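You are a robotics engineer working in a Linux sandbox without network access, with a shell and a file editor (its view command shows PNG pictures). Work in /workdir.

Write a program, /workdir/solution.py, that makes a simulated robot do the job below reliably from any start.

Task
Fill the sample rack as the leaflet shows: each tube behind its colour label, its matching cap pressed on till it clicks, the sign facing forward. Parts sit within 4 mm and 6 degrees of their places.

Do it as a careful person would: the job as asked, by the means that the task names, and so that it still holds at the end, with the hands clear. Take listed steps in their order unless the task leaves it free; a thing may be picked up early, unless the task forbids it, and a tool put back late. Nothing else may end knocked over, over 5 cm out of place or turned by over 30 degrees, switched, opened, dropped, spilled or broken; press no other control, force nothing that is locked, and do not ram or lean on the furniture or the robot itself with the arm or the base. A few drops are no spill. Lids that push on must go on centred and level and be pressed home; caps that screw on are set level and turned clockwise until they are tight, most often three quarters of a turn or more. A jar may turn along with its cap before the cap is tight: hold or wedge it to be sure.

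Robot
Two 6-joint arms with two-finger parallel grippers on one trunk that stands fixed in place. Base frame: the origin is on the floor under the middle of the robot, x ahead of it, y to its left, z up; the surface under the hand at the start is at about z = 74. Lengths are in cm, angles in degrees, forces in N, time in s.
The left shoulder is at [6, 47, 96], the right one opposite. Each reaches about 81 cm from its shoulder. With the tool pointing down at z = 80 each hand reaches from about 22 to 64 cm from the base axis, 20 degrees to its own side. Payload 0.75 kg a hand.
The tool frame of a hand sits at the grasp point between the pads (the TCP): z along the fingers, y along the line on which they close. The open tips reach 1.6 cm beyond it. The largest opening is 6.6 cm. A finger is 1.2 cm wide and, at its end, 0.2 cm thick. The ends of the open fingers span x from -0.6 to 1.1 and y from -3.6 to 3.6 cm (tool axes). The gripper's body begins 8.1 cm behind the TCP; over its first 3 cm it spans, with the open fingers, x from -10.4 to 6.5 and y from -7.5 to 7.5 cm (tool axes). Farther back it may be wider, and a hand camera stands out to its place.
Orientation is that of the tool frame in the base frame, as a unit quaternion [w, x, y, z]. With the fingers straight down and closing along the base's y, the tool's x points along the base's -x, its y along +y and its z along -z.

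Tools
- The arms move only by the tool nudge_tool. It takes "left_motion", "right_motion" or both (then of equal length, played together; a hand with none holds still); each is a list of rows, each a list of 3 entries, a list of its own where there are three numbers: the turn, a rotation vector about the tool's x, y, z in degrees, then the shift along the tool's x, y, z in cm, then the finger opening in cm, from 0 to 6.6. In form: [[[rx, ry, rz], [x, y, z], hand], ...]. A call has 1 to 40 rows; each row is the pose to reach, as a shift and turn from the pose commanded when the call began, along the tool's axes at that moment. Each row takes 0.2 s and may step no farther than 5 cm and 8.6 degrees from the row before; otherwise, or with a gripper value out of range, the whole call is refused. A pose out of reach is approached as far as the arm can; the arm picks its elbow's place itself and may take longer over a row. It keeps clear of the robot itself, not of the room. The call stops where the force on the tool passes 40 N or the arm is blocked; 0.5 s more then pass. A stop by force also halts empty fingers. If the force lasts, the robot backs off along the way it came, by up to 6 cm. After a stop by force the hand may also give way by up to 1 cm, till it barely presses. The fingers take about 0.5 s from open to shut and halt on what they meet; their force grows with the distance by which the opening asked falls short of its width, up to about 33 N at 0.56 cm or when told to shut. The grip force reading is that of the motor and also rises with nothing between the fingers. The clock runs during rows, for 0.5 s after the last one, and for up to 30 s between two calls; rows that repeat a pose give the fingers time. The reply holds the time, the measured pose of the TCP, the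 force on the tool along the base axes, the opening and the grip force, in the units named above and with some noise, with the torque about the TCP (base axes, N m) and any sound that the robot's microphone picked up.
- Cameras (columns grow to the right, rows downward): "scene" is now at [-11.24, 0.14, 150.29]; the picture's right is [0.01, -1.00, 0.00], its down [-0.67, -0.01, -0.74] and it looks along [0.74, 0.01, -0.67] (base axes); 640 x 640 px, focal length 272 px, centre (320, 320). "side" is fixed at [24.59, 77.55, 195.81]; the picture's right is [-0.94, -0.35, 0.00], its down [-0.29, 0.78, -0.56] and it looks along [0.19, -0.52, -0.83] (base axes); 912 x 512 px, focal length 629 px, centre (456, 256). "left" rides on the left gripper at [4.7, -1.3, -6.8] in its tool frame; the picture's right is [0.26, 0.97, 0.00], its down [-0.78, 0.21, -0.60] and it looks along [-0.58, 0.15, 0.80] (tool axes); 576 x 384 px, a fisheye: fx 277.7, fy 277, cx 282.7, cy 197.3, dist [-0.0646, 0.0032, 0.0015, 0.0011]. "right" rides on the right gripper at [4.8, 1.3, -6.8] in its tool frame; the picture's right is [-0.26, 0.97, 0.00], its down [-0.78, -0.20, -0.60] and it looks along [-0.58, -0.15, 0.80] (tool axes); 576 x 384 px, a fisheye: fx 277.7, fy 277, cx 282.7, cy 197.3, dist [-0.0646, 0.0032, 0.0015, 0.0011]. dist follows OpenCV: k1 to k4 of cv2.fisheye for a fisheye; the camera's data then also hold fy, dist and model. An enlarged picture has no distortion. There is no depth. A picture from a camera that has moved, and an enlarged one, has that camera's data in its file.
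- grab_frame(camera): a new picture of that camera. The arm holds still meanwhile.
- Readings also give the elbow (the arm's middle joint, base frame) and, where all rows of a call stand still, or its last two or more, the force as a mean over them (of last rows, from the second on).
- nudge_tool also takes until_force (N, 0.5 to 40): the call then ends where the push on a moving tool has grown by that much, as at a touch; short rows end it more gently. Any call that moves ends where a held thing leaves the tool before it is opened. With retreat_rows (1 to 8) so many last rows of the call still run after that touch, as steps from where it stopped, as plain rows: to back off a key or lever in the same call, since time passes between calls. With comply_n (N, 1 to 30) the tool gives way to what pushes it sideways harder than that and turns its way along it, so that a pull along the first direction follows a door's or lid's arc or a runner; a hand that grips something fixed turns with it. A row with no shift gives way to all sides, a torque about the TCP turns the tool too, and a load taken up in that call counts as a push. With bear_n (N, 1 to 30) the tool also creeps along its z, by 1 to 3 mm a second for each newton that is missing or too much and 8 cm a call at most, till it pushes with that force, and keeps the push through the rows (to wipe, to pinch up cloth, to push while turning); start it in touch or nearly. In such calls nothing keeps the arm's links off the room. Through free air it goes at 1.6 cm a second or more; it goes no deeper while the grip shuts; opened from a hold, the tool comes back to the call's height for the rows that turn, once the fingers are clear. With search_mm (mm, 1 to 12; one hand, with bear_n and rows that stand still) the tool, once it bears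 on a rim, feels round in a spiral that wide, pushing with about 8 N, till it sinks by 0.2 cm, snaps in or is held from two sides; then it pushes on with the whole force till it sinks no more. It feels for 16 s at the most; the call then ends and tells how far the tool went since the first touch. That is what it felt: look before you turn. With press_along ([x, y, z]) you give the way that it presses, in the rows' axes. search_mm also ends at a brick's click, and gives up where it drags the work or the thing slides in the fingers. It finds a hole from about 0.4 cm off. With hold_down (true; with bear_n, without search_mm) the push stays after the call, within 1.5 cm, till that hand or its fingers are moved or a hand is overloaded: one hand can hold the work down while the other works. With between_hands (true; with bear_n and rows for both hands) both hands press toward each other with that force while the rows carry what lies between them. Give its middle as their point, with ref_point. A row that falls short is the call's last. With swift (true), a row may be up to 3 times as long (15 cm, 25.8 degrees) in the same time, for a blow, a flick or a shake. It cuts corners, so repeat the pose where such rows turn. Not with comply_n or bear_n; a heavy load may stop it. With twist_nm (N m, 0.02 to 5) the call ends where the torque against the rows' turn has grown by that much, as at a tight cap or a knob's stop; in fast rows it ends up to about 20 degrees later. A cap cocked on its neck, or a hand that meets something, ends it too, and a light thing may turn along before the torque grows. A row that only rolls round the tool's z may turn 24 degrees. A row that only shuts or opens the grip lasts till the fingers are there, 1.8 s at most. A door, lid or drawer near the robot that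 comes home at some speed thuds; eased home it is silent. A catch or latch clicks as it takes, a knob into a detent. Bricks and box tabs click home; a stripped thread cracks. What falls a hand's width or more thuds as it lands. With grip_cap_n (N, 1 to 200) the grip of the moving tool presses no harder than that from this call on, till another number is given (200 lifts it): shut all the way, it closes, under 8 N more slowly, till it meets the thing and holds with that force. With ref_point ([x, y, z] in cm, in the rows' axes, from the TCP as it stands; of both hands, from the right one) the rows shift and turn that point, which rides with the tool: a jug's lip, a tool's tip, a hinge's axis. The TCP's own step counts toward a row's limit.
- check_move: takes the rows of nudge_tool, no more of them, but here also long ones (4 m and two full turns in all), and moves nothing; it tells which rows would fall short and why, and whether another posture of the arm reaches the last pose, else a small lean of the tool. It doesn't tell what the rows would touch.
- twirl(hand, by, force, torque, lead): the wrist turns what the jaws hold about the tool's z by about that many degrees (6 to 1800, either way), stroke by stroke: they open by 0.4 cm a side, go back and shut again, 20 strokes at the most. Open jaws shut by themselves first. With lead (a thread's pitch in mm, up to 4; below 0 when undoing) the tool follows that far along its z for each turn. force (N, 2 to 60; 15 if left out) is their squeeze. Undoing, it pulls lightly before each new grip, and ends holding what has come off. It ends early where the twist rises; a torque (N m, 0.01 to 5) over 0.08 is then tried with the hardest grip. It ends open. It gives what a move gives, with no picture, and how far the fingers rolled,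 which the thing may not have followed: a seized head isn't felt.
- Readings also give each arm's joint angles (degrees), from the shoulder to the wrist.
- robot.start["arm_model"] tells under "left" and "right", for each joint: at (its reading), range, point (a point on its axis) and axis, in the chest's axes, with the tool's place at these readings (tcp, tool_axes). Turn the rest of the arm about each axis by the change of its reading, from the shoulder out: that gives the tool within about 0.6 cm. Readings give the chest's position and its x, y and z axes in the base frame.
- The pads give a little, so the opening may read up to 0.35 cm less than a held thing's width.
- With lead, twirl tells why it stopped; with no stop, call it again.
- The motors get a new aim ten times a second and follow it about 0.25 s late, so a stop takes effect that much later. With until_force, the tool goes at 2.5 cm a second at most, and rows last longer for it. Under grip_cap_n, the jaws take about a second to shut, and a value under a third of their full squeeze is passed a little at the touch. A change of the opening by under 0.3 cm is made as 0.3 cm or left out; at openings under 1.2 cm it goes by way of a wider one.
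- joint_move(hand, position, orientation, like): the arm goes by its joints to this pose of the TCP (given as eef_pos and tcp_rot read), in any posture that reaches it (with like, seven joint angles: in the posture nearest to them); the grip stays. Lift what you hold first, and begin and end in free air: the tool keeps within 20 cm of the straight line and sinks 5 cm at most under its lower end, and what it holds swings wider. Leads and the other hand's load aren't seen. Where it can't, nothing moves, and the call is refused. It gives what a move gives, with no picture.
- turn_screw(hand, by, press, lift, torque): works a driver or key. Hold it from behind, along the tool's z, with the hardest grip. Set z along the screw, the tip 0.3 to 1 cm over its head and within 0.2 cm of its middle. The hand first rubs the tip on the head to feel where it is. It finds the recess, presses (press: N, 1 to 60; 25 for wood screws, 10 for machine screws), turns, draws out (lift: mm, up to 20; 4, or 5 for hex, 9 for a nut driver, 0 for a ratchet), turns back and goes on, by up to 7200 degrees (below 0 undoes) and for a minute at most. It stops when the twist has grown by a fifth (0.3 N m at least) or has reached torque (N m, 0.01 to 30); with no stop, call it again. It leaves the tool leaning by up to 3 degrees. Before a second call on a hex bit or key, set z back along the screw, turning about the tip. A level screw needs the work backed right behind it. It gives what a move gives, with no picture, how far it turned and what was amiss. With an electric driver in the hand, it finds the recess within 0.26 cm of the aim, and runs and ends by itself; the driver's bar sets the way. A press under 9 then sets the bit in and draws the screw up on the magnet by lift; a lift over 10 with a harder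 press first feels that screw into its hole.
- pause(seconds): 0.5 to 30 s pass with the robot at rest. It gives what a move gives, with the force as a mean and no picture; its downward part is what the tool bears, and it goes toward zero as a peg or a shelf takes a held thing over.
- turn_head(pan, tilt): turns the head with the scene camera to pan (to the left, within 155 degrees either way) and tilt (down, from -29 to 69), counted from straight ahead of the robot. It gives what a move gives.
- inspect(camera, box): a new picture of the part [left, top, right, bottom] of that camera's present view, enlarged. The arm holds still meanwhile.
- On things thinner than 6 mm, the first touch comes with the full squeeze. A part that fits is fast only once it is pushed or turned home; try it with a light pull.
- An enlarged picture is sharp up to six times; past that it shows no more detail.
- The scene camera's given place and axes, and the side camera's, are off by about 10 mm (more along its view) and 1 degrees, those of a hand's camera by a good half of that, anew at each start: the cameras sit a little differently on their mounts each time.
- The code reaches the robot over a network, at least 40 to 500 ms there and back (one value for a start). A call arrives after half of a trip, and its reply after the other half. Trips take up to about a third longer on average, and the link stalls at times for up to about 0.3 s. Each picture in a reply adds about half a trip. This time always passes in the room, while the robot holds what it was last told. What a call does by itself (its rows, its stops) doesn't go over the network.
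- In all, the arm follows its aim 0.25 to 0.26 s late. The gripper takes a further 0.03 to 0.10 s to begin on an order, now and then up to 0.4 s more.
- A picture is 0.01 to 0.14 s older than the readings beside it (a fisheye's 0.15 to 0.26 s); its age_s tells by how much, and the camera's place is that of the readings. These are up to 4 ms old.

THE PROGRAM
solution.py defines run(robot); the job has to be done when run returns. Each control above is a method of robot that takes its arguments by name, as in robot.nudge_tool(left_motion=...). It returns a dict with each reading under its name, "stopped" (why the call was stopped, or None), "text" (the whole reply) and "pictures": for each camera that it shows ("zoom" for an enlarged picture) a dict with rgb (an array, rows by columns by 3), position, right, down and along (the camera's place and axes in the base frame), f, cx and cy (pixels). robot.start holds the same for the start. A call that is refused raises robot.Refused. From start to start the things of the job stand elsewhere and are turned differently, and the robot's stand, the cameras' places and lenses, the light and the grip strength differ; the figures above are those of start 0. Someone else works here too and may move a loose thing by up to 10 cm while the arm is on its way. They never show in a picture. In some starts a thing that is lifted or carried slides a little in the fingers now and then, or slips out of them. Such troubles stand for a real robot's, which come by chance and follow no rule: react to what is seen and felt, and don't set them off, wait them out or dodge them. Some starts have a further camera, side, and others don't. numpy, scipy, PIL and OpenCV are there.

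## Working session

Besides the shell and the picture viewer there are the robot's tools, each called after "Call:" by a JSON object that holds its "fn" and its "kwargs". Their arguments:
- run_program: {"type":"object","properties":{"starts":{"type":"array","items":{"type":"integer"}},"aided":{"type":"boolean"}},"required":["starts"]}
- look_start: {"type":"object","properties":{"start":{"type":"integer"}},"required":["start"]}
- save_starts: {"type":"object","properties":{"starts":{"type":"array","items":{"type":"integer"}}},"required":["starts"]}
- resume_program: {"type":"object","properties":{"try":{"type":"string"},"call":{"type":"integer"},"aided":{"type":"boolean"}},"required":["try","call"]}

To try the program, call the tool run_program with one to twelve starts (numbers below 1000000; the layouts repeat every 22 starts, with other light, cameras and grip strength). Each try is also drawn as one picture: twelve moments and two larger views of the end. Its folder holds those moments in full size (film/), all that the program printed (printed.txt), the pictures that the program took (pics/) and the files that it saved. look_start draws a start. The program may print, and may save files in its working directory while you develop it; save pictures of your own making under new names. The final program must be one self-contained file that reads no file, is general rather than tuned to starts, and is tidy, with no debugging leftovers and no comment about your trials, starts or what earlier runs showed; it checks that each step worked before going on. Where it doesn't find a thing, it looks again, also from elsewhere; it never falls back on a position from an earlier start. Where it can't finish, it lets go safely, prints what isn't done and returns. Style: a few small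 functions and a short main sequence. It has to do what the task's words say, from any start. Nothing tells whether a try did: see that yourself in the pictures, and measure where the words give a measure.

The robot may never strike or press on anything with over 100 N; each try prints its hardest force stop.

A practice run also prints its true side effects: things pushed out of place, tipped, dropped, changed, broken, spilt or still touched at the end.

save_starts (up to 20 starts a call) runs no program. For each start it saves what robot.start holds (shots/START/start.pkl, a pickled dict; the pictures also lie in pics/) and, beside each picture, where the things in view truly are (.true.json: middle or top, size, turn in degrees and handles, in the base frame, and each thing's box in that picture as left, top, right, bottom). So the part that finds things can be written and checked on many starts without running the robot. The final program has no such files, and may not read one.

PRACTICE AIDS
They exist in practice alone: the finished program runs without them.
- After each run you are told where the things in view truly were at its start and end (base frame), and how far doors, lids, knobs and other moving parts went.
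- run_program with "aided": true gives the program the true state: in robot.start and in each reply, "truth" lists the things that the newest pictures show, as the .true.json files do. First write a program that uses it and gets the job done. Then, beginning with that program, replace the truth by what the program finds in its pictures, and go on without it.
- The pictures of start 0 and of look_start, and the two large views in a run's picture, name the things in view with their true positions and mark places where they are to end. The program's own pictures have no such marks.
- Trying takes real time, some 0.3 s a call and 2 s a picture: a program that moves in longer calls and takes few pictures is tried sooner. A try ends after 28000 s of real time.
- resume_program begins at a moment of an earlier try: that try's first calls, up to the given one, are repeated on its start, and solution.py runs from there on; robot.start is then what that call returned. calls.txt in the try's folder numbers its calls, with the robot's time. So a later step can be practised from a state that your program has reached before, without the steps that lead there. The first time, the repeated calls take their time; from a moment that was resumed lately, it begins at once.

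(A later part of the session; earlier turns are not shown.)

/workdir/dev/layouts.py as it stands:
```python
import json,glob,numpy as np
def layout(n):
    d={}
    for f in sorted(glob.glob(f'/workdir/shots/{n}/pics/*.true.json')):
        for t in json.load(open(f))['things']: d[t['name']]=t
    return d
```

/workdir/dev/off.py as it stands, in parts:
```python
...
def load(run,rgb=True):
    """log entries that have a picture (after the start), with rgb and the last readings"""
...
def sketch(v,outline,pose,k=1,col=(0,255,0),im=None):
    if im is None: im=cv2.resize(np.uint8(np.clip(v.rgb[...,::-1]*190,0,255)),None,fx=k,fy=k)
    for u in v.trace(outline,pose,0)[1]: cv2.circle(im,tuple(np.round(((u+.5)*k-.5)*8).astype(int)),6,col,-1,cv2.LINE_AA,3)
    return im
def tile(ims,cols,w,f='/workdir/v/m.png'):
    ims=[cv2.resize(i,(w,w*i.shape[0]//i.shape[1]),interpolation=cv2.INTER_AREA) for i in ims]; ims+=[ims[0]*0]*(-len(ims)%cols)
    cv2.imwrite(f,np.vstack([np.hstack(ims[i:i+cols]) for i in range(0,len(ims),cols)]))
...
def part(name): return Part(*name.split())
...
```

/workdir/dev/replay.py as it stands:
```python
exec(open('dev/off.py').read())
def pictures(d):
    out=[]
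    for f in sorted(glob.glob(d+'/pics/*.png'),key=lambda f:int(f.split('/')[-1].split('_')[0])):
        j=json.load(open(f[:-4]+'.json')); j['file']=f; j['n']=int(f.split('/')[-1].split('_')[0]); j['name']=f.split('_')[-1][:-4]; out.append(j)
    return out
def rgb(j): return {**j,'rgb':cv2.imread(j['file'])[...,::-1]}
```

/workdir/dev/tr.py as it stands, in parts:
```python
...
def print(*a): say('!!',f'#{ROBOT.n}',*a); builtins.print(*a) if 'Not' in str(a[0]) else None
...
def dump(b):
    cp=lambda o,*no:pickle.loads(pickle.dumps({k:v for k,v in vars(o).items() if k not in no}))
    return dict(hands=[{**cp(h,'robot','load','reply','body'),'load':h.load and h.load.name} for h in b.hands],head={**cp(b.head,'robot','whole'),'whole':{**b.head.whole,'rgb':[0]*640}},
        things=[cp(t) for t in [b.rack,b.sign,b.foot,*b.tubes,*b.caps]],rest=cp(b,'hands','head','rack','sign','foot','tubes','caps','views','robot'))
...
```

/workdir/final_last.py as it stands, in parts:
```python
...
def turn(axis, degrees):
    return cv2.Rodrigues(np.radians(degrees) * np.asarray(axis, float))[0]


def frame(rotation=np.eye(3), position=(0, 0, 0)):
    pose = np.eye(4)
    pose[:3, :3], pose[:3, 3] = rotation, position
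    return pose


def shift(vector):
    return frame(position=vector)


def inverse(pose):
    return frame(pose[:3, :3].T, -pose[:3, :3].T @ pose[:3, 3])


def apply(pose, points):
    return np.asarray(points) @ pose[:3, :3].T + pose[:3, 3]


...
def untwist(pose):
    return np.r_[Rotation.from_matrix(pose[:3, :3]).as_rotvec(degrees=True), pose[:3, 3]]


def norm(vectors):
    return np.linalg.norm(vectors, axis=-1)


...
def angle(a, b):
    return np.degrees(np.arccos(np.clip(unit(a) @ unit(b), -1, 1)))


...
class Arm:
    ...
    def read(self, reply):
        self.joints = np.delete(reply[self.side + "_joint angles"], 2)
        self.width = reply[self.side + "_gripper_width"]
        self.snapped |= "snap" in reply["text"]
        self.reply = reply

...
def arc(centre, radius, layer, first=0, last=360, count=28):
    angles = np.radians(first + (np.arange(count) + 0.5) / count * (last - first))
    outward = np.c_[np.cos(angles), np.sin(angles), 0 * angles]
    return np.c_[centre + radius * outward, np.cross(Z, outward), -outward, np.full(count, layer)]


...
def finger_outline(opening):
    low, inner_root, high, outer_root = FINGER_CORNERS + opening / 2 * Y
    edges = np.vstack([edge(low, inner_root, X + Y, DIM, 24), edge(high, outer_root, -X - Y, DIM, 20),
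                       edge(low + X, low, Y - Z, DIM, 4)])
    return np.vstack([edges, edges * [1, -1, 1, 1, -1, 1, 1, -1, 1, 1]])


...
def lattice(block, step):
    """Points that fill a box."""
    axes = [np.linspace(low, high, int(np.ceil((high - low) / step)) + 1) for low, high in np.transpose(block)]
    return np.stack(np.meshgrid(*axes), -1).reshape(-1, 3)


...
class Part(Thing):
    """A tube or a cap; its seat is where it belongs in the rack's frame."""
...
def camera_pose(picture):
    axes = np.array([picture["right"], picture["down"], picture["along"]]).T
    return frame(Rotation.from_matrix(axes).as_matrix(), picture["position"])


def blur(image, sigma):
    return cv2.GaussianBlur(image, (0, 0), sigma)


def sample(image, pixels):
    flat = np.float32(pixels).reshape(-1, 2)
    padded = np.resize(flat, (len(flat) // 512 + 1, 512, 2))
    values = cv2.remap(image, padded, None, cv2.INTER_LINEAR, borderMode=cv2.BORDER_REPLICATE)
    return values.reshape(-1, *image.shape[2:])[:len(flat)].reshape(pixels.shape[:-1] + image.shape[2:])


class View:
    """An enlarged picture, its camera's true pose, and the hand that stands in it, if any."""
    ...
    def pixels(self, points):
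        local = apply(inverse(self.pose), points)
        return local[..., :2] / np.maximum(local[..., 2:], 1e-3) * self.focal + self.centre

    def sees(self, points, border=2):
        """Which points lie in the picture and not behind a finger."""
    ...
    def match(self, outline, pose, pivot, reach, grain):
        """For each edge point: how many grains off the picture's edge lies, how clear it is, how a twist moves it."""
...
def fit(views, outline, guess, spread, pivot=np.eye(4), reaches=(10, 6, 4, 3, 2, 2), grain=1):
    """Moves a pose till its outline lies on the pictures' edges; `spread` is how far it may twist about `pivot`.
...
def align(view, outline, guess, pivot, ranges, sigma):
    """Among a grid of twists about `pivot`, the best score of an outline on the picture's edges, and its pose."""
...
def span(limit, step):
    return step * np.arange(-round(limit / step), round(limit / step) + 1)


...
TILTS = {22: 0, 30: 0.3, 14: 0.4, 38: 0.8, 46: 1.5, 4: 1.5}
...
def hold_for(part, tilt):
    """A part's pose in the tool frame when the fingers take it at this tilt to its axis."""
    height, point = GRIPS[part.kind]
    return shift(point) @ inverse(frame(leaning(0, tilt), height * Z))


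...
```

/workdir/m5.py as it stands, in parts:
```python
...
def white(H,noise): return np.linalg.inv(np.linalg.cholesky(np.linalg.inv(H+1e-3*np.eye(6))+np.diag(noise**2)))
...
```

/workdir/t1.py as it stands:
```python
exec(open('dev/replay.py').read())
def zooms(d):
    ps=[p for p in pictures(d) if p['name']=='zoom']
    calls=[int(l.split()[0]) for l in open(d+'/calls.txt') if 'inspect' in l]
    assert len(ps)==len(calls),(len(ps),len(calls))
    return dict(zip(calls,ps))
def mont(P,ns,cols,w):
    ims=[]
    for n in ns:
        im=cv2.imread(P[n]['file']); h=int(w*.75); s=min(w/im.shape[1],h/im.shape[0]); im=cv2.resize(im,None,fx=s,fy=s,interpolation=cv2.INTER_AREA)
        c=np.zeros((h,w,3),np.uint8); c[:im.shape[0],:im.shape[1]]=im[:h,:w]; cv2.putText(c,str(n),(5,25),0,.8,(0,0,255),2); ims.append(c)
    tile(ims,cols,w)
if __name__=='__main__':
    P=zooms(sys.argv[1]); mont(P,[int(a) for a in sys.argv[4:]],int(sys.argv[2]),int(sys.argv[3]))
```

```bash
cd /workdir && cat dev/off.py dev/dbg.py | head -80; grep -l "'hold'" dev/*.py *.py; ls runs | awk -F_ '{print $1}' | uniq -c | tail -22 | tr '\n' ' '; ls runs/063_start108 runs/057* | head -30; nproc; df -h . | tail -1
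```

```text
import sys,pickle,types,glob,json,time,warnings; sys.path.insert(0,'/workdir/dev'); warnings.simplefilter('ignore')
from layouts import layout
exec(''.join(open(f).read() for f in sorted(glob.glob('/workdir/src/*.py'))))
np.set_printoptions(precision=2,suppress=True,linewidth=220)
_r=types.SimpleNamespace(start=pickle.load(open('/workdir/shots/0/start.pkl','rb')))
L,R=Arm(_r,'left'),Arm(_r,'right')
def about(p,R): return shift(p)@frame(R)@shift(-np.array(p))
def load(run,rgb=True):
    """log entries that have a picture (after the start), with rgb and the last readings"""
    run=run if '/' in run else '/workdir/runs/'+run
    log=pickle.load(open(run+'/log.pkl','rb')); files=[f for f in sorted(glob.glob(run+'/pics/*.png'),key=lambda f:int(f.split('/')[-1].split('_')[0])) if '/000_' not in f]
    out=[]; last=log[0]; truth={}
    for e in log:
        if 'left_eef_pos' in e: last=e
        truth={**truth,**{t['name']:t for t in e.get('truth',[])}}
        if e['n'] and e['pictures']:
            f=files[len(out)]; p=dict(next(iter(e['pictures'].values()))); p['rgb']=cv2.imread(f)[...,::-1] if rgb else None
            out.append(dict(pic=p,camera=e['kw'].get('camera'),call=e['call'],box=e['kw'].get('box'),reply=last,truth=truth,n=e['n'],file=f,view=e.get('view'),note=e.get('note')))
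    return log,out
def tpose(t): return frame(turn(Z,t['yaw']),[*t['centre'][:2],t['foot_top_z'][0]])
def sketch(v,outline,pose,k=1,col=(0,255,0),im=None):
    if im is None: im=cv2.resize(np.uint8(np.clip(v.rgb[...,::-1]*190,0,255)),None,fx=k,fy=k)
    for u in v.trace(outline,pose,0)[1]: cv2.circle(im,tuple(np.round(((u+.5)*k-.5)*8).astype(int)),6,col,-1,cv2.LINE_AA,3)
    return im
def tile(ims,cols,w,f='/workdir/v/m.png'):
    ims=[cv2.resize(i,(w,w*i.shape[0]//i.shape[1]),interpolation=cv2.INTER_AREA) for i in ims]; ims+=[ims[0]*0]*(-len(ims)%cols)
    cv2.imwrite(f,np.vstack([np.hstack(ims[i:i+cols]) for i in range(0,len(ims),cols)]))
def V(p):
    if p['pic']['rgb'] is None: p['pic']['rgb']=cv2.imread(p['file'])[...,::-1]
    return View(p['pic'],*p['view'])
def trace(*a): pass
class FakeRobot:
    start=_r.start
    def turn_head(s,**k): pass
    def grab_frame(s,**k): return {'pictures':{'scene':None}}
def fake_bench(n):
    b=Bench(FakeRobot()); d=layout(n); b.rack.pose=tpose(d['sample rack']); b.sign.pose=b.foot.pose=tpose(d['header sign'])
    for p in b.tubes+b.caps:
        c,k=p.name.split(); t=d.get(f'{c} button tube' if k=='tube' else f'{c} tube cap')
        p.pose=shift([*t['centre'][:2],74]) if t else shift([33,50*(1 if c=='orange' else -1),74])
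    b.views=[types.SimpleNamespace(layers={BARE:np.ones((9,9),np.float32)},pixels=lambda p:p[:,:2]*0,sees=lambda p:1)]
    return b
def part(name): return Part(*name.split())
def crop(im,v,P,k,half):
    c=((v.pixels(P)+.5)*k).astype(int); im=cv2.copyMakeBorder(im,half,half,half,half,cv2.BORDER_CONSTANT); return im[max(c[1],0):,max(c[0],0):][:2*half,:2*half]
def at(run,n,cache={}):
    if run not in cache: cache[run]=load(run,False)[1]
    return next(p for p in cache[run] if p['n']==n)


# ---- development only
import pickle, builtins, warnings, time, traceback
warnings.simplefilter('ignore')
np.set_printoptions(precision=2,suppress=True,linewidth=220)
_F=open('out.txt','w'); LOG=[]; KEEP=False
def say(*a): builtins.print(*a,file=_F); _F.flush()
class Spy:
    def __init__(s,robot):
        s._r=robot; s.start=robot.start; s.Refused=robot.Refused; s.n=0; s.truth={}; s._keep('start',{},robot.start)
    def _keep(s,name,kw,r):
        d={k:v for k,v in r.items() if k not in('pictures',)}
        d['call']=name; d['n']=s.n; d['kw']={k:v for k,v in kw.items() if 'motion' not in k}
        d['pictures']={c:{**p,'rgb':cv2.imencode('.png',p['rgb'][...,::-1])[1]} if KEEP else {k:v for k,v in p.items() if k!='rgb'} for c,p in r.get('pictures',{}).items()}
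        s.truth.update({t['name']:t for t in r.get('truth',[])})
        LOG.append(d); s.last=r
    def __getattr__(s,name):
        def f(**kw):
            if s.n>2200: raise SystemError('too many calls')
            r=getattr(s._r,name)(**kw); s.n+=1; s._keep(name,kw,r); return r
        return f
def save(): pickle.dump(LOG,open('log.pkl','wb'))
def extra(r):
    known=('time_s','left_','right_','chest','head','left joints','right joints','stops so')
    return ' | '.join(l for l in r['text'].split('\n') if not l.startswith(known))
def show(a,tag,goal=None):
    r=a.reply; e=''
    if goal is not None:
        d=untwist(a.pose@inverse(goal)); e=f'err {a.pose[:3,3]-goal[:3,3]} {d[:3]}'
    say(f"#{a.robot.n} {r['time_s']:.1f} {tag} {a.side[0]}",a.pose[:3,3],e,'u',a.aim-a.joints,'f',np.array(r[a.side+'_ft_force']),'w',a.width,r['stopped'] or '',extra(r))
KNOWN={34.0:0}
dev/tr.py
q11.py
q3.py
q31.py
q32.py
sups.py
t6.py
      1 042       1 043       1 044       1 045       1 046       1 047       6 048       1 049      12 050      10 051      12 052      10 053      12 054      11 055      11 056       1 057      12 059      10 060       1 061       6 062       4 063      12 064 runs/057_start144:
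calls.txt
film
film.png
log.pkl
mem.txt
out.txt
pics
printed.txt
solution.py

runs/063_start108:
calls.txt
film
film.png
log.pkl
mem.txt
out.txt
pics
printed.txt
solution.py
2
/dev/vda        252G   26G   56G  32% /
```

```bash
cd /workdir && cat > w1.py <<'EOF'
exec(open('t1.py').read().split("if __name__")[0])
d='runs/064_start184'; P=zooms(d); ps=pictures(d)
start=next(p for p in ps if p['name']=='left' and p['n']==0)
nom=inverse(L.pose)@camera_pose(_r.start['pictures']['left'])
def view_of(n,mount,white=None,width=6.6):
    p=rgb(P[n]); pose=camera_pose(p)@inverse(nom)
    return View(p,pose@mount,white,pose,width),pose
first=min(P); v,pose=view_of(first,nom); v.hand=None; edges=finger_outline(6.6)
g=align(v,lambda e:edges,pose,nom,[0,0,0,span(2.1,.15),span(2.1,.15),span(3.6,.2)],3)[1]
tool,s,_=fit([v],lambda e:edges,g,np.ones(6)); mount=inverse(tool)@v.pose; print('mount',s,untwist(inverse(nom)@mount)); white=v.white
part_=Part('black','tube')
H=[]
for n in (529,533,535,547,549,561,563):
    v,pose=view_of(n,mount,white,2.55)
    if n==529:
        t=angle(pose[:3,2],-Z); tilt=min(TILTS,key=lambda k:abs(k-t)); print('tilt',t,tilt); hold=hold_for(part_,tilt)
    H.append((n,v,pose,hold))
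pickle.dump([(n,rgb(P[n]),v.pose,white,pose,hold) for n,v,pose,hold in H],open('h184.pkl','wb'))
ims=[]
for n,v,pose,hold in H:
    pinch,first=shift(7.5*Z),pose@hold
    un=align(v,part_.outline,first,pinch,[0,span(1,1),0,0,0,span(.1,.1)],3)[0]
    sc=[align(v,part_.outline,first@pinch@frame(turn(Y,a))@inverse(pinch),pinch,[0,span(2,1),0,0,0,span(1.3,.1)-.9],3) for a in range(-45,46,5)]
    print(n,f'un {un:.1f}',' '.join(f'{s[0]:.0f}' for s in sc))
    g=max(sc,key=lambda s:s[0])[1]
    po,sup,_=fit([v],part_.outline,g,[0,2.5,0,.15,0,.3],pinch,(5,4,3,2,2,2),2)
    print('   ',untwist(inverse(first@pinch)@po@pinch)[[1,3,5]],sup)
    im=sketch(v,part_.outline,first,col=(0,0,255)); im=sketch(v,part_.outline,po,im=im); ims.append(im[150:,250:750] if im.shape[0]>700 else im)
tile(ims,4,450)
EOF
python w1.py
```

```text
mount 1.0 [-0.37 -0.29  0.51  0.12  0.28 -0.8 ]
tilt 23.35031598243372 22
529 un 9.7 3 4 5 7 7 7 6 6 8 10 10 7 6 6 5 5 4 4 4
    [ 0.27 -0.01 -0.07] 0.8653846153846154
533 un 6.4 -1 0 2 4 6 6 6 9 11 12 8 6 5 5 5 3 3 3 3
    [-2.07  0.01 -2.14] 0.8392857142857143
535 un 7.3 -1 1 3 5 7 7 7 9 10 10 8 6 5 4 4 4 3 3 3
    [-2.04  0.13 -2.16] 0.7454545454545455
547 un 4.7 1 1 2 4 4 5 6 6 7 7 8 9 8 7 7 5 4 3 3
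    [ 9.05 -0.31 -1.7 ] 0.36363636363636365
549 un 4.7 1 2 3 4 5 5 5 5 6 6 7 10 9 8 7 5 4 3 3
    [11.92 -0.21 -1.17] 0.5925925925925926
561 un 3.8 1 1 2 3 5 6 7 7 6 6 6 6 6 8 10 8 8 6 4
    [23.83 -0.61 -1.27] 0.41818181818181815
563 un 3.7 1 1 3 4 5 5 5 5 5 5 5 5 6 7 8 8 7 6 5
    [26.97 -0.38 -0.77] 0.46296296296296297
```

View /workdir/v/m.png

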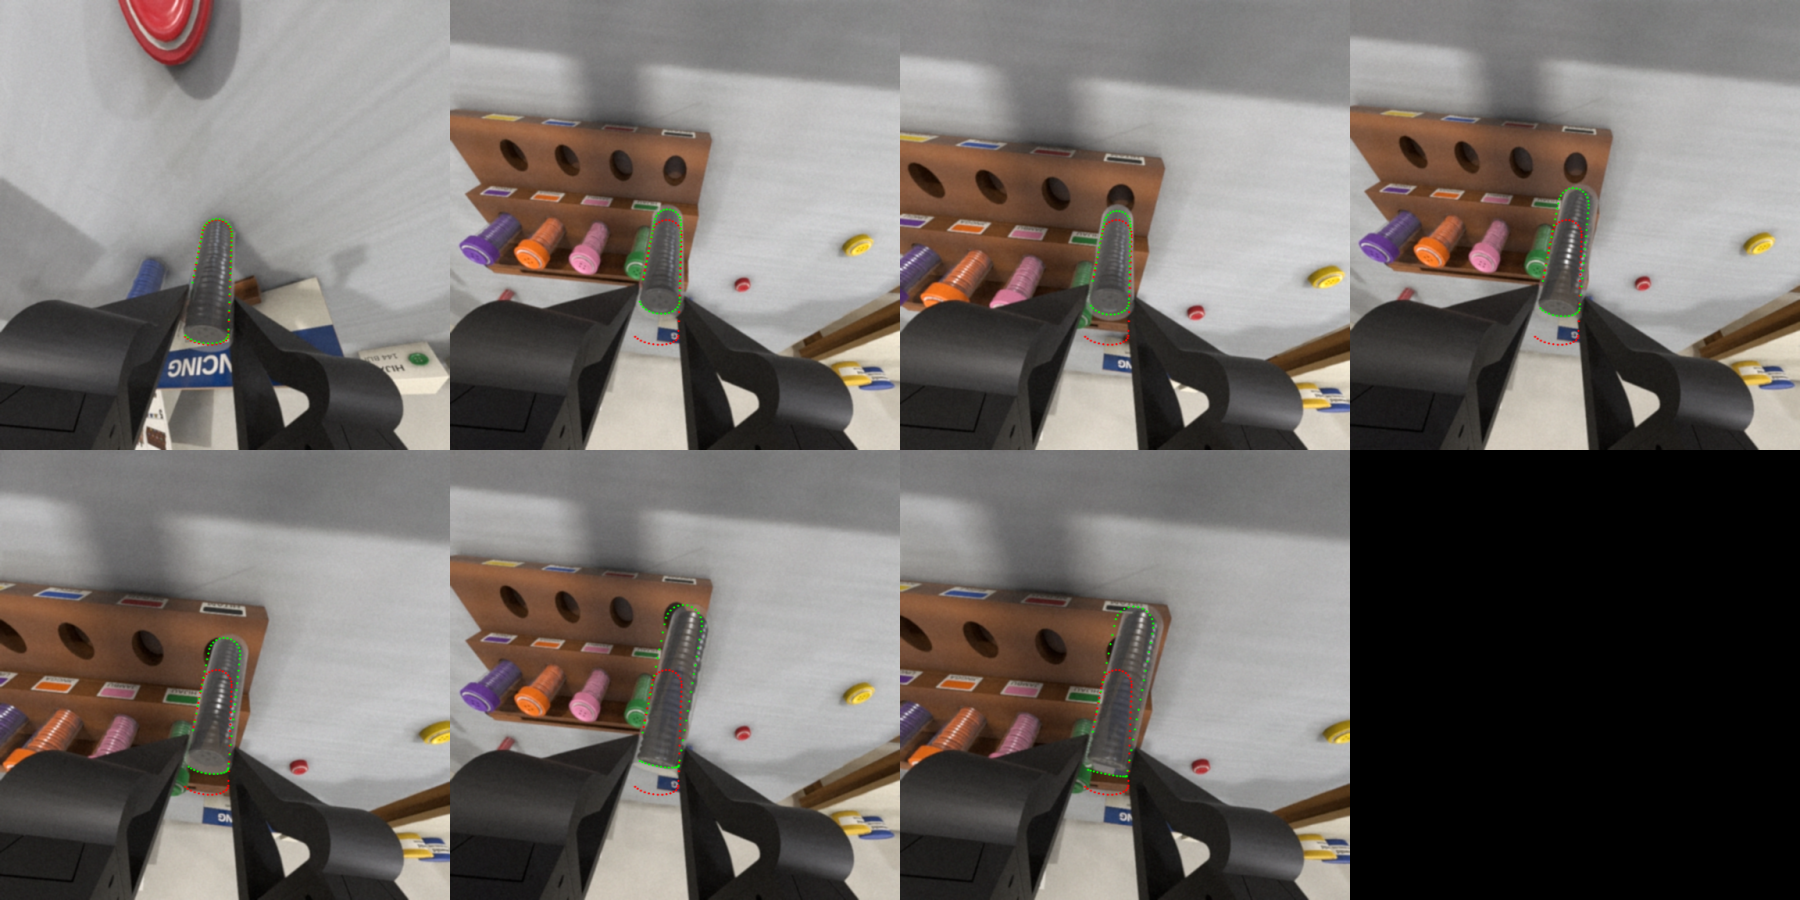

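```bash
cd /workdir && cat > w2.py <<'EOF'
import glob,re,numpy as np
rows=[]
for f in sorted(glob.glob('runs/0[456]*_start*/out.txt')):
    for l in open(f):
        m=re.match(r'#(\d+) hold (\w) (\w+) tube tilt (\d+) w ([\d.]+) fit \[(.*?)\] sup ([\d.]+) gain (-?[\d.]+)',l)
        if m: rows.append((f.split('/')[1],int(m[1]),m[3],*map(float,m[6].split()),float(m[7]),float(m[8])))
print(len(rows),len({r[0] for r in rows}))
for c in ('black',None):
    R_=[r for r in rows if (r[2]=='black')==(c=='black')]
    g=np.array([r[-1] for r in R_]); print(c,len(R_),np.histogram(g,[-9,.5,1,1.5,2,2.5,3,3.5,4.5,6,8,99])[0])
for r in rows:
    if r[-1]>(1.8 if r[2]=='black' else 3.2): print(*r)
EOF
python w2.py | head -120
```

```text
1935 73
black 198 [130  31  15  10   5   3   0   1   3   0   0]
None 1737 [998 230 169  94  65  51  31  48  29  18   4]
048_start78 275 pink -1.98 0.06 -0.76 0.78 3.7
048_start78 326 purple -1.42 0.01 -0.83 0.76 3.4
050_start82 71 orange -1.62 0.06 0.34 0.85 3.5
050_start82 75 orange -1.6 0.08 -1.66 1.0 5.6
050_start83 220 green -4.27 0.03 -0.55 0.58 4.3
050_start84 133 green -3.51 -0.01 0.31 0.47 3.6
050_start84 180 red -5.19 -0.02 -1.26 0.71 3.5
050_start84 393 green -5.7 -0.02 -1.07 0.45 4.8
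050_start84 674 red -3.05 -0.01 -0.62 0.7 3.5
050_start85 75 red 0.17 -0.09 -0.63 0.98 5.5
050_start85 203 green -6.55 -0.01 -2.16 0.83 3.8
050_start85 205 green -2.57 0.01 -1.16 0.88 4.0
050_start85 231 pink -8.46 0.02 -2.21 0.55 3.5
050_start85 233 pink -8.26 0.02 -2.15 0.6 4.8
050_start85 265 pink -4.91 -0.01 -1.11 0.52 4.0
050_start85 572 blue -6.09 0.04 -1.42 0.61 4.0
050_start85 602 yellow -0.25 -0.06 -0.45 0.98 4.8
050_start85 604 yellow -0.11 -0.06 -0.52 1.0 5.0
050_start90 175 purple 2.64 -0.12 -0.51 0.59 3.4
050_start90 179 purple 2.9 -0.05 -0.51 0.57 5.3
050_start90 628 black 0.53 -0.01 -0.95 0.93 5.2
050_start90 630 black 3.71 -0.01 -0.9 0.83 5.9
050_start90 721 yellow -3.81 -0.02 0.55 0.8 6.8
050_start90 725 yellow -3.26 0.06 0.52 0.88 6.9
050_start90 727 yellow -3.4 0.04 0.52 0.9 7.4
050_start97 224 green 2.15 -0.06 -0.3 0.45 4.0
050_start97 322 purple 0.38 -0.07 -0.41 0.94 3.6
050_start97 324 purple -0.01 -0.11 -0.41 1.0 3.8
051_start87 368 pink -8.64 0.0 0.31 0.31 5.0
051_start87 372 pink -1.24 -0.01 0.36 0.43 4.0
051_start87 374 pink -0.51 0.05 0.36 0.5 4.8
051_start88 379 orange 7.1 0.04 0.19 0.87 3.3
051_start88 381 orange 7.35 0.03 0.21 0.83 5.6
051_start88 416 purple -0.96 -0.01 -0.34 0.92 3.5
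051_start88 418 purple -1.91 0.01 -0.35 0.83 3.6
051_start89 399 green -4.94 0.03 -0.61 0.51 4.0
051_start89 673 red 0.74 -0.02 -0.38 0.94 3.7
051_start89 678 red 0.13 -0.04 -0.43 0.92 4.3
051_start89 680 red 0.7 -0.04 -0.44 0.93 4.4
051_start89 707 blue -1.99 0.05 -0.89 0.47 3.9
051_start89 709 blue -1.71 0.02 -0.93 0.62 3.8
051_start92 650 black -2.73 0.01 0.26 0.69 2.5
051_start92 713 blue -6.6 0.05 -1.67 0.76 3.3
051_start94 505 red -2.85 -0.0 -1.08 0.83 3.3
051_start95 412 black 0.85 -0.02 0.34 0.76 2.0
051_start96 563 black -2.12 0.05 -0.61 0.9 2.2
051_start96 565 black -2.14 -0.01 -0.57 0.83 4.1
051_start96 591 red -1.66 0.08 -0.74 0.94 5.6
051_start96 593 red -1.5 0.04 -0.76 0.89 5.6
051_start98 343 purple -3.01 0.0 0.41 0.59 5.5
051_start98 349 purple -2.93 0.0 0.39 0.57 5.9
051_start98 351 purple -2.95 0.05 0.4 0.84 6.1
052_start100 282 pink -3.89 0.04 -0.89 0.78 4.4
052_start100 339 purple -2.1 -0.05 -0.98 0.78 3.8
052_start100 500 black -2.22 0.03 0.35 0.78 2.6
052_start100 504 black -2.42 0.06 0.33 0.86 4.6
052_start100 506 black -2.72 0.02 0.34 0.74 2.4
052_start101 391 orange 7.06 0.01 0.3 0.75 5.3
052_start101 393 orange 7.26 0.01 0.3 0.68 6.6
052_start102 260 pink -1.27 0.04 -1.19 0.87 4.3
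052_start102 266 pink -9.32 -0.05 -0.33 0.7 3.7
052_start105 274 green -2.44 0.06 0.24 0.75 3.7
052_start105 276 green -5.31 0.07 -0.56 0.69 4.9
052_start105 341 orange -0.26 0.04 0.4 0.83 4.2
052_start105 345 orange -0.13 -0.02 -1.19 0.8 8.3
052_start105 347 orange 0.22 0.01 -1.2 0.8 8.6
052_start105 354 orange 5.16 -0.03 -1.18 0.7 9.6
052_start105 356 orange 5.28 0.01 -1.19 0.67 10.2
052_start105 602 blue -2.5 0.02 0.28 0.42 4.0
052_start105 604 blue -2.42 0.02 0.28 0.37 4.3
052_start106 140 blue 3.83 -0.05 -0.51 0.8 5.8
052_start106 145 blue 4.12 -0.02 -0.51 0.77 6.7
052_start107 665 black -6.11 -0.01 -0.12 0.67 2.2
052_start107 670 black -2.65 0.04 -0.12 0.73 1.9
052_start108 406 pink -0.16 -0.0 -1.38 0.63 7.4
052_start108 408 pink -0.13 -0.0 -1.39 0.61 7.5
052_start99 248 green -7.4 -0.04 -1.42 0.51 3.7
053_start111 189 blue -2.83 -0.02 0.49 0.37 3.3
053_start111 405 green -5.39 0.01 -1.78 0.48 4.5
053_start111 407 green -6.42 -0.02 -1.67 0.38 5.5
053_start111 434 pink -4.33 0.02 -0.66 0.25 3.5
053_start112 153 red -4.23 0.03 -0.48 0.73 3.4
053_start114 238 red -4.24 0.06 -0.89 0.79 3.9
053_start115 268 pink -1.08 -0.09 -0.95 0.67 3.7
053_start115 327 purple -1.64 -0.02 -0.76 0.72 4.0
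053_start115 498 black -1.16 0.03 0.33 0.82 2.6
053_start115 502 black -1.3 0.03 0.41 0.7 2.4
053_start116 250 green -2.52 0.09 0.2 0.58 3.4
053_start116 252 green -4.46 0.1 0.19 0.51 3.6
053_start116 339 purple 0.19 -0.11 -1.22 0.71 4.9
053_start116 341 purple -0.26 -0.1 -1.23 0.63 4.3
053_start116 354 purple 3.27 -0.11 -1.18 0.69 6.3
053_start116 356 purple 2.64 -0.12 -1.18 0.73 6.3
053_start116 362 purple 7.99 -0.05 -1.19 0.96 7.2
053_start116 364 purple 6.24 -0.08 -1.16 0.92 7.8
053_start116 545 red 1.36 -0.02 -0.33 0.83 3.5
053_start116 547 red 1.73 0.01 -0.34 0.86 3.7
053_start117 480 blue -7.93 -0.02 -1.83 0.75 3.5
054_start119 383 orange -0.31 0.0 0.37 0.89 3.7
054_start119 386 orange 0.11 0.02 0.36 0.78 3.7
054_start119 388 orange -0.21 -0.0 0.35 0.75 3.6
054_start120 342 purple 3.05 -0.03 -0.51 0.67 5.6
054_start120 347 purple 2.93 -0.04 -0.49 0.79 6.5
054_start120 349 purple 2.81 -0.04 -0.5 0.79 6.7
054_start122 274 pink -0.6 0.03 -0.92 0.69 5.2
054_start129 338 orange 0.3 0.02 -0.61 0.73 4.5
054_start129 351 orange 1.08 0.06 -0.65 0.86 6.3
054_start129 353 orange 0.93 0.04 -0.62 0.78 5.4
054_start129 561 red -2.11 -0.06 -0.83 0.85 4.2
054_start130 351 pink -0.96 0.01 -1.45 0.67 7.5
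054_start130 353 pink -0.92 0.0 -1.44 0.69 7.5
062_start100 75 orange -1.94 0.07 0.4 0.96 5.6
062_start100 79 orange -1.9 0.07 0.41 1.0 6.4
062_start100 296 pink -2.86 0.01 -0.89 0.65 4.1
062_start100 545 red -2.23 -0.03 -0.69 0.96 3.3
062_start106 71 green 1.05 -0.03 -1.17 0.56 5.3
062_start106 75 green 4.17 -0.03 -0.33 0.73 5.6
```

```bash
cd /workdir && cat > w3.py <<'EOF'
exec(open('dev/off.py').read())
out=[]
for d in sorted(glob.glob('runs/0[56]*_start*')):
    try: log,ps=load(d,False)
    except Exception as e: continue
    seq=None; prev=None
    for p in ps:
        nt=p['note']
        if nt and nt[0]=='locate': seq=None
        if nt and nt[0]=='hold' and nt[1].endswith('tube') or (nt and nt[0]=='rack' and seq is not None and p['view'] and p['view'][2] is not None and 2.2<p['view'][3]<2.9):
            if p['view'] is None: continue
            if seq is None:
                t=angle(nt[2][:3,2],-Z); seq=dict(run=d,name=nt[1],tilt=min(TILTS,key=lambda k:abs(k-angle(p['view'][2][:3,2],-Z))),pics=[]); out.append(seq)
            seq['pics'].append(dict(n=p['n'],file=p['file'],pic=p['pic'],view=p['view']))
        elif nt and nt[0] in('seated',): seq=None
h=pickle.load(open('h184.pkl','rb'))
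out.append(dict(run='runs/064_start184',name='black tube',tilt=22,pics=[dict(n=n,file=p['file'],pic={**p,'rgb':None},view=(vp,w,pose,2.55)) for n,p,vp,w,pose,hold in h]))
print(len(out),sum(len(s['pics']) for s in out),np.bincount([len(s['pics']) for s in out]), cv2.imread(out[0]['pics'][0]['file']).shape, out[0]['pics'][0]['pic']['f'])
pickle.dump(out,open('holds.pkl','wb'))
EOF
time python w3.py
```

```text
613 1758 [  0   0 119 480   1   9   0   3   0   0   1] (576, 576, 3) 212.7
real	0m5.879s
user	0m5.852s
sys	0m0.153s
```

```bash
cd /workdir && cat > w4.py <<'EOF'
exec(open('dev/off.py').read())
S=pickle.load(open('holds.pkl','rb'))
class G(View):
    def __init__(s,p):
        pic=p['pic']; s.pose,s.white,s.hand,s.opening=p['view']; s.raw=cv2.imread(p['file'])
        s.focal,s.centre=pic['f'],np.array([pic['cx'],pic['cy']])-.5; s.size=np.array(s.raw.shape[1::-1])
        s.rgb=np.minimum(blur(np.float32(s.raw[...,::-1]),.7)/s.white,255/s.white.max())
def feat(v,a=0.7,b=4):
    g=np.log(v.rgb.mean(2)+.05); return np.tanh((blur(g,a)-blur(g,b))/.08)
disc=lattice([(-1.3,-1.3,9),(1.3,1.3,9)],.05); disc=disc[norm(disc[:,:2])<1.15]
SL=np.arange(-2.6,.81,.05)
def curve(ref,v,hold):
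    t=sample(feat(ref),ref.pixels(apply(ref.hand@hold,disc)))
    ok=ref.sees(apply(ref.hand@hold,disc))
    best=np.full(len(SL),-1.)
    f=feat(v); t=t[ok]-t[ok].mean(); t/=norm(t)
    for y in (-.05,0,.05):
        u=sample(f,v.pixels(apply(v.hand@hold,disc[ok]+(SL[:,None]*Z+y*Y)[:,None]))); u=u-u.mean(1,keepdims=True); best=np.maximum(best,u@t/norm(u))
    return best
if __name__=='__main__':
    res=[]
    for i,s in enumerate(S):
        if i%2!=int(sys.argv[1]): continue
        hold=hold_for(part(s['name']),s['tilt']); ref=G(s['pics'][0])
        for j,p in enumerate(s['pics'][1:],1):
            c=curve(ref,G(p),hold); k=c.argmax(); res.append((i,j,SL[k],c[k],c[abs(SL)<.12].max(),c[abs(SL-SL[k])>.3].max()))
    pickle.dump(res,open(f'w4_{sys.argv[1]}.pkl','wb'))
EOF
export OMP_NUM_THREADS=1 OPENBLAS_NUM_THREADS=1; time (python w4.py 0 & python w4.py 1; wait)
python - <<'EOF'
import pickle,numpy as np
S=pickle.load(open('/workdir/holds.pkl','rb'))
r=np.array(sorted(pickle.load(open('/workdir/w4_0.pkl','rb'))+pickle.load(open('/workdir/w4_1.pkl','rb'))))
print(len(r)); print('peak',np.histogram(r[:,3],np.arange(0,1.01,.1))[0]); print('shift',np.histogram(r[:,2],[-3,-2,-1.5,-1,-.5,-.17,-.07,.07,.17,.5,1])[0])
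for x in r[(abs(r[:,2])>.17)][:90]:
    s=S[int(x[0])]; print(int(x[0]),s['run'][5:],s['name'],s['pics'][int(x[1])]['n'],np.round(x[2:],2))
EOF
```

```text
1145
peak [  0   0   4  13  45  91 161 315 363 153]
shift [   5   10   17   20   25    7 1044   12    4    1]
0 050_start82 orange tube 75 [-0.45  0.29  0.2   0.24]
4 050_start82 orange tube 385 [-0.4   0.65 -0.14  0.29]
4 050_start82 orange tube 387 [-0.4   0.62 -0.15  0.21]
18 050_start84 green tube 137 [-0.25  0.5   0.45  0.47]
30 050_start85 red tube 75 [-0.95  0.52  0.1   0.26]
32 050_start85 pink tube 240 [-0.7   0.49  0.13  0.37]
34 050_start85 orange tube 295 [-0.35  0.51 -0.03  0.44]
34 050_start85 orange tube 297 [0.2  0.49 0.32 0.47]
40 050_start85 yellow tube 602 [-0.75  0.65  0.06  0.35]
40 050_start85 yellow tube 604 [-0.75  0.42 -0.14  0.19]
61 050_start90 black tube 628 [-1.1   0.83  0.11  0.33]
61 050_start90 black tube 630 [-1.05  0.77 -0.06  0.41]
107 051_start88 pink tube 339 [-0.2   0.69  0.36  0.35]
107 051_start88 pink tube 341 [-0.2   0.65  0.29  0.31]
115 051_start89 blue tube 176 [-0.25  0.74  0.34  0.28]
122 051_start89 blue tube 707 [-1.    0.65  0.12  0.22]
122 051_start89 blue tube 709 [-1.    0.47  0.23  0.23]
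122 051_start89 blue tube 720 [-0.85  0.76  0.14  0.25]
122 051_start89 blue tube 722 [-0.85  0.62  0.11  0.2 ]
128 051_start92 pink tube 439 [-2.55  0.43  0.16  0.32]
128 051_start92 pink tube 441 [-2.45  0.38  0.18  0.34]
140 051_start93 black tube 490 [-0.2   0.72  0.54  0.36]
168 051_start96 black tube 563 [-0.4   0.58  0.1   0.2 ]
168 051_start96 black tube 565 [-0.4   0.6  -0.18  0.23]
169 051_start96 red tube 591 [-0.5   0.53 -0.13  0.23]
169 051_start96 red tube 593 [-0.5   0.3  -0.12  0.2 ]
170 051_start96 blue tube 620 [-0.3   0.67 -0.1   0.34]
170 051_start96 blue tube 622 [-0.3   0.54 -0.16  0.32]
190 052_start100 blue tube 573 [-0.2   0.82  0.45  0.57]
190 052_start100 blue tube 575 [-0.2   0.81  0.45  0.58]
195 052_start101 orange tube 391 [-1.35  0.5   0.3   0.47]
195 052_start101 orange tube 393 [-1.3   0.5   0.21  0.36]
231 052_start105 green tube 284 [-1.35  0.47  0.29  0.42]
231 052_start105 green tube 286 [-0.85  0.47  0.29  0.46]
233 052_start105 orange tube 345 [-1.9   0.45  0.28  0.36]
233 052_start105 orange tube 347 [-1.9   0.48  0.31  0.38]
233 052_start105 orange tube 354 [-1.8   0.35  0.18  0.31]
233 052_start105 orange tube 356 [-2.6   0.38  0.25  0.34]
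240 052_start106 orange tube 93 [-0.45  0.59 -0.15  0.24]
251 052_start107 red tube 131 [-0.2   0.44  0.35  0.24]
254 052_start107 orange tube 334 [0.6  0.42 0.35 0.42]
261 052_start108 orange tube 75 [-1.2   0.26  0.18  0.23]
264 052_start108 pink tube 406 [-1.    0.63  0.08  0.23]
264 052_start108 pink tube 408 [-1.    0.53  0.17  0.28]
270 052_start108 yellow tube 719 [-1.25  0.35  0.33  0.33]
280 052_start109 yellow tube 774 [-1.65  0.5   0.08  0.42]
280 052_start109 yellow tube 776 [-1.7   0.47  0.14  0.37]
302 053_start107 orange tube 349 [-1.6   0.55  0.09  0.53]
302 053_start107 orange tube 351 [-1.6   0.52  0.38  0.47]
306 053_start107 red tube 642 [0.2  0.48 0.32 0.28]
306 053_start107 red tube 654 [-0.85  0.37  0.04  0.24]
310 053_start109 orange tube 133 [-1.15  0.43  0.23  0.27]
318 053_start109 blue tube 640 [0.25 0.47 0.41 0.42]
319 053_start109 yellow tube 673 [-1.55  0.4   0.3   0.3 ]
369 053_start116 purple tube 339 [-1.    0.84  0.11  0.12]
369 053_start116 purple tube 341 [-1.    0.84  0.14  0.14]
369 053_start116 purple tube 354 [-0.95  0.84  0.12  0.14]
369 053_start116 purple tube 356 [-0.95  0.79  0.04  0.13]
369 053_start116 purple tube 362 [-0.9   0.73  0.07  0.17]
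369 053_start116 purple tube 364 [-0.9   0.67  0.12  0.24]
389 053_start118 blue tube 606 [-0.35  0.69 -0.15  0.39]
389 053_start118 blue tube 608 [-0.35  0.66 -0.23  0.36]
456 054_start125 blue tube 614 [-0.4   0.74 -0.14  0.34]
456 054_start125 blue tube 616 [-0.4   0.68 -0.15  0.48]
492 054_start129 orange tube 336 [0.2  0.47 0.25 0.47]
492 054_start129 orange tube 351 [-1.3   0.57  0.3   0.47]
492 054_start129 orange tube 353 [-0.75  0.64  0.29  0.48]
501 054_start130 pink tube 351 [-1.45  0.69  0.09  0.42]
501 054_start130 pink tube 353 [-1.45  0.7   0.37  0.46]
526 062_start100 blue tube 588 [-0.3   0.78  0.2   0.42]
526 062_start100 blue tube 590 [-0.3   0.79  0.29  0.41]
570 062_start106 red tube 661 [-0.3   0.79  0.27  0.34]
570 062_start106 red tube 663 [-0.3   0.64  0.11  0.3 ]
573 063_start103 purple tube 70 [-0.6   0.47 -0.06  0.37]
578 063_start103 purple tube 375 [-0.75  0.55  0.03  0.05]
578 063_start103 purple tube 377 [-0.75  0.52  0.06  0.18]
612 064_start184 black tube 533 [-2.05  0.54  0.02  0.33]
612 064_start184 black tube 535 [-2.3   0.44  0.16  0.26]
612 064_start184 black tube 547 [-1.8   0.51 -0.05  0.27]
612 064_start184 black tube 549 [-0.55  0.4  -0.    0.39]
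612 064_start184 black tube 561 [-1.75  0.32 -0.03  0.28]
612 064_start184 black tube 563 [-0.65  0.34 -0.11  0.27]
real	0m33.594s
user	0m57.714s
sys	0m7.623s
```

```bash
cd /workdir && cat > w5.py <<'EOF'
exec(open('w4.py').read().split("if __name__")[0])
def show(ids,k=1.5,half=105,most=4):
    rows=[]
    for i in ids:
        s=S[i]; hold=hold_for(part(s['name']),s['tilt']); ims=[]
        for p in (s['pics'][:3]+s['pics'][3:][-1:])[:most]:
            v=G(p); im=cv2.resize(v.raw,None,fx=k,fy=k)
            for u in v.pixels(apply(v.hand@hold,np.vstack([arc(9*Z,1.15,0,count=10)[:,:3],arc(.15*Z,1.15,0,count=8)[:,:3]]))): cv2.circle(im,tuple(np.round((u+.5)*k).astype(int)),1,(255,255,0),-1)
            c=((v.pixels(apply(v.hand@hold,5.5*Z))+.5)*k).astype(int); im=im[c[1]-half:c[1]+half+30,c[0]-60:c[0]+60].copy(); cv2.putText(im,f"{i}/{p['n']}",(2,14),0,.5,(255,255,255),1); ims.append(im)
        ims+=[ims[0]*0]*(most-len(ims)); rows.append(np.hstack(ims))
    tile(rows,4,rows[0].shape[1])
if __name__=='__main__': show([int(a) for a in sys.argv[1:]])
EOF
python w5.py 0 4 30 32 34 40 128 195 231 233 254 261 270 280 302 306 310 319 492 573
```

```text
(no output)
```

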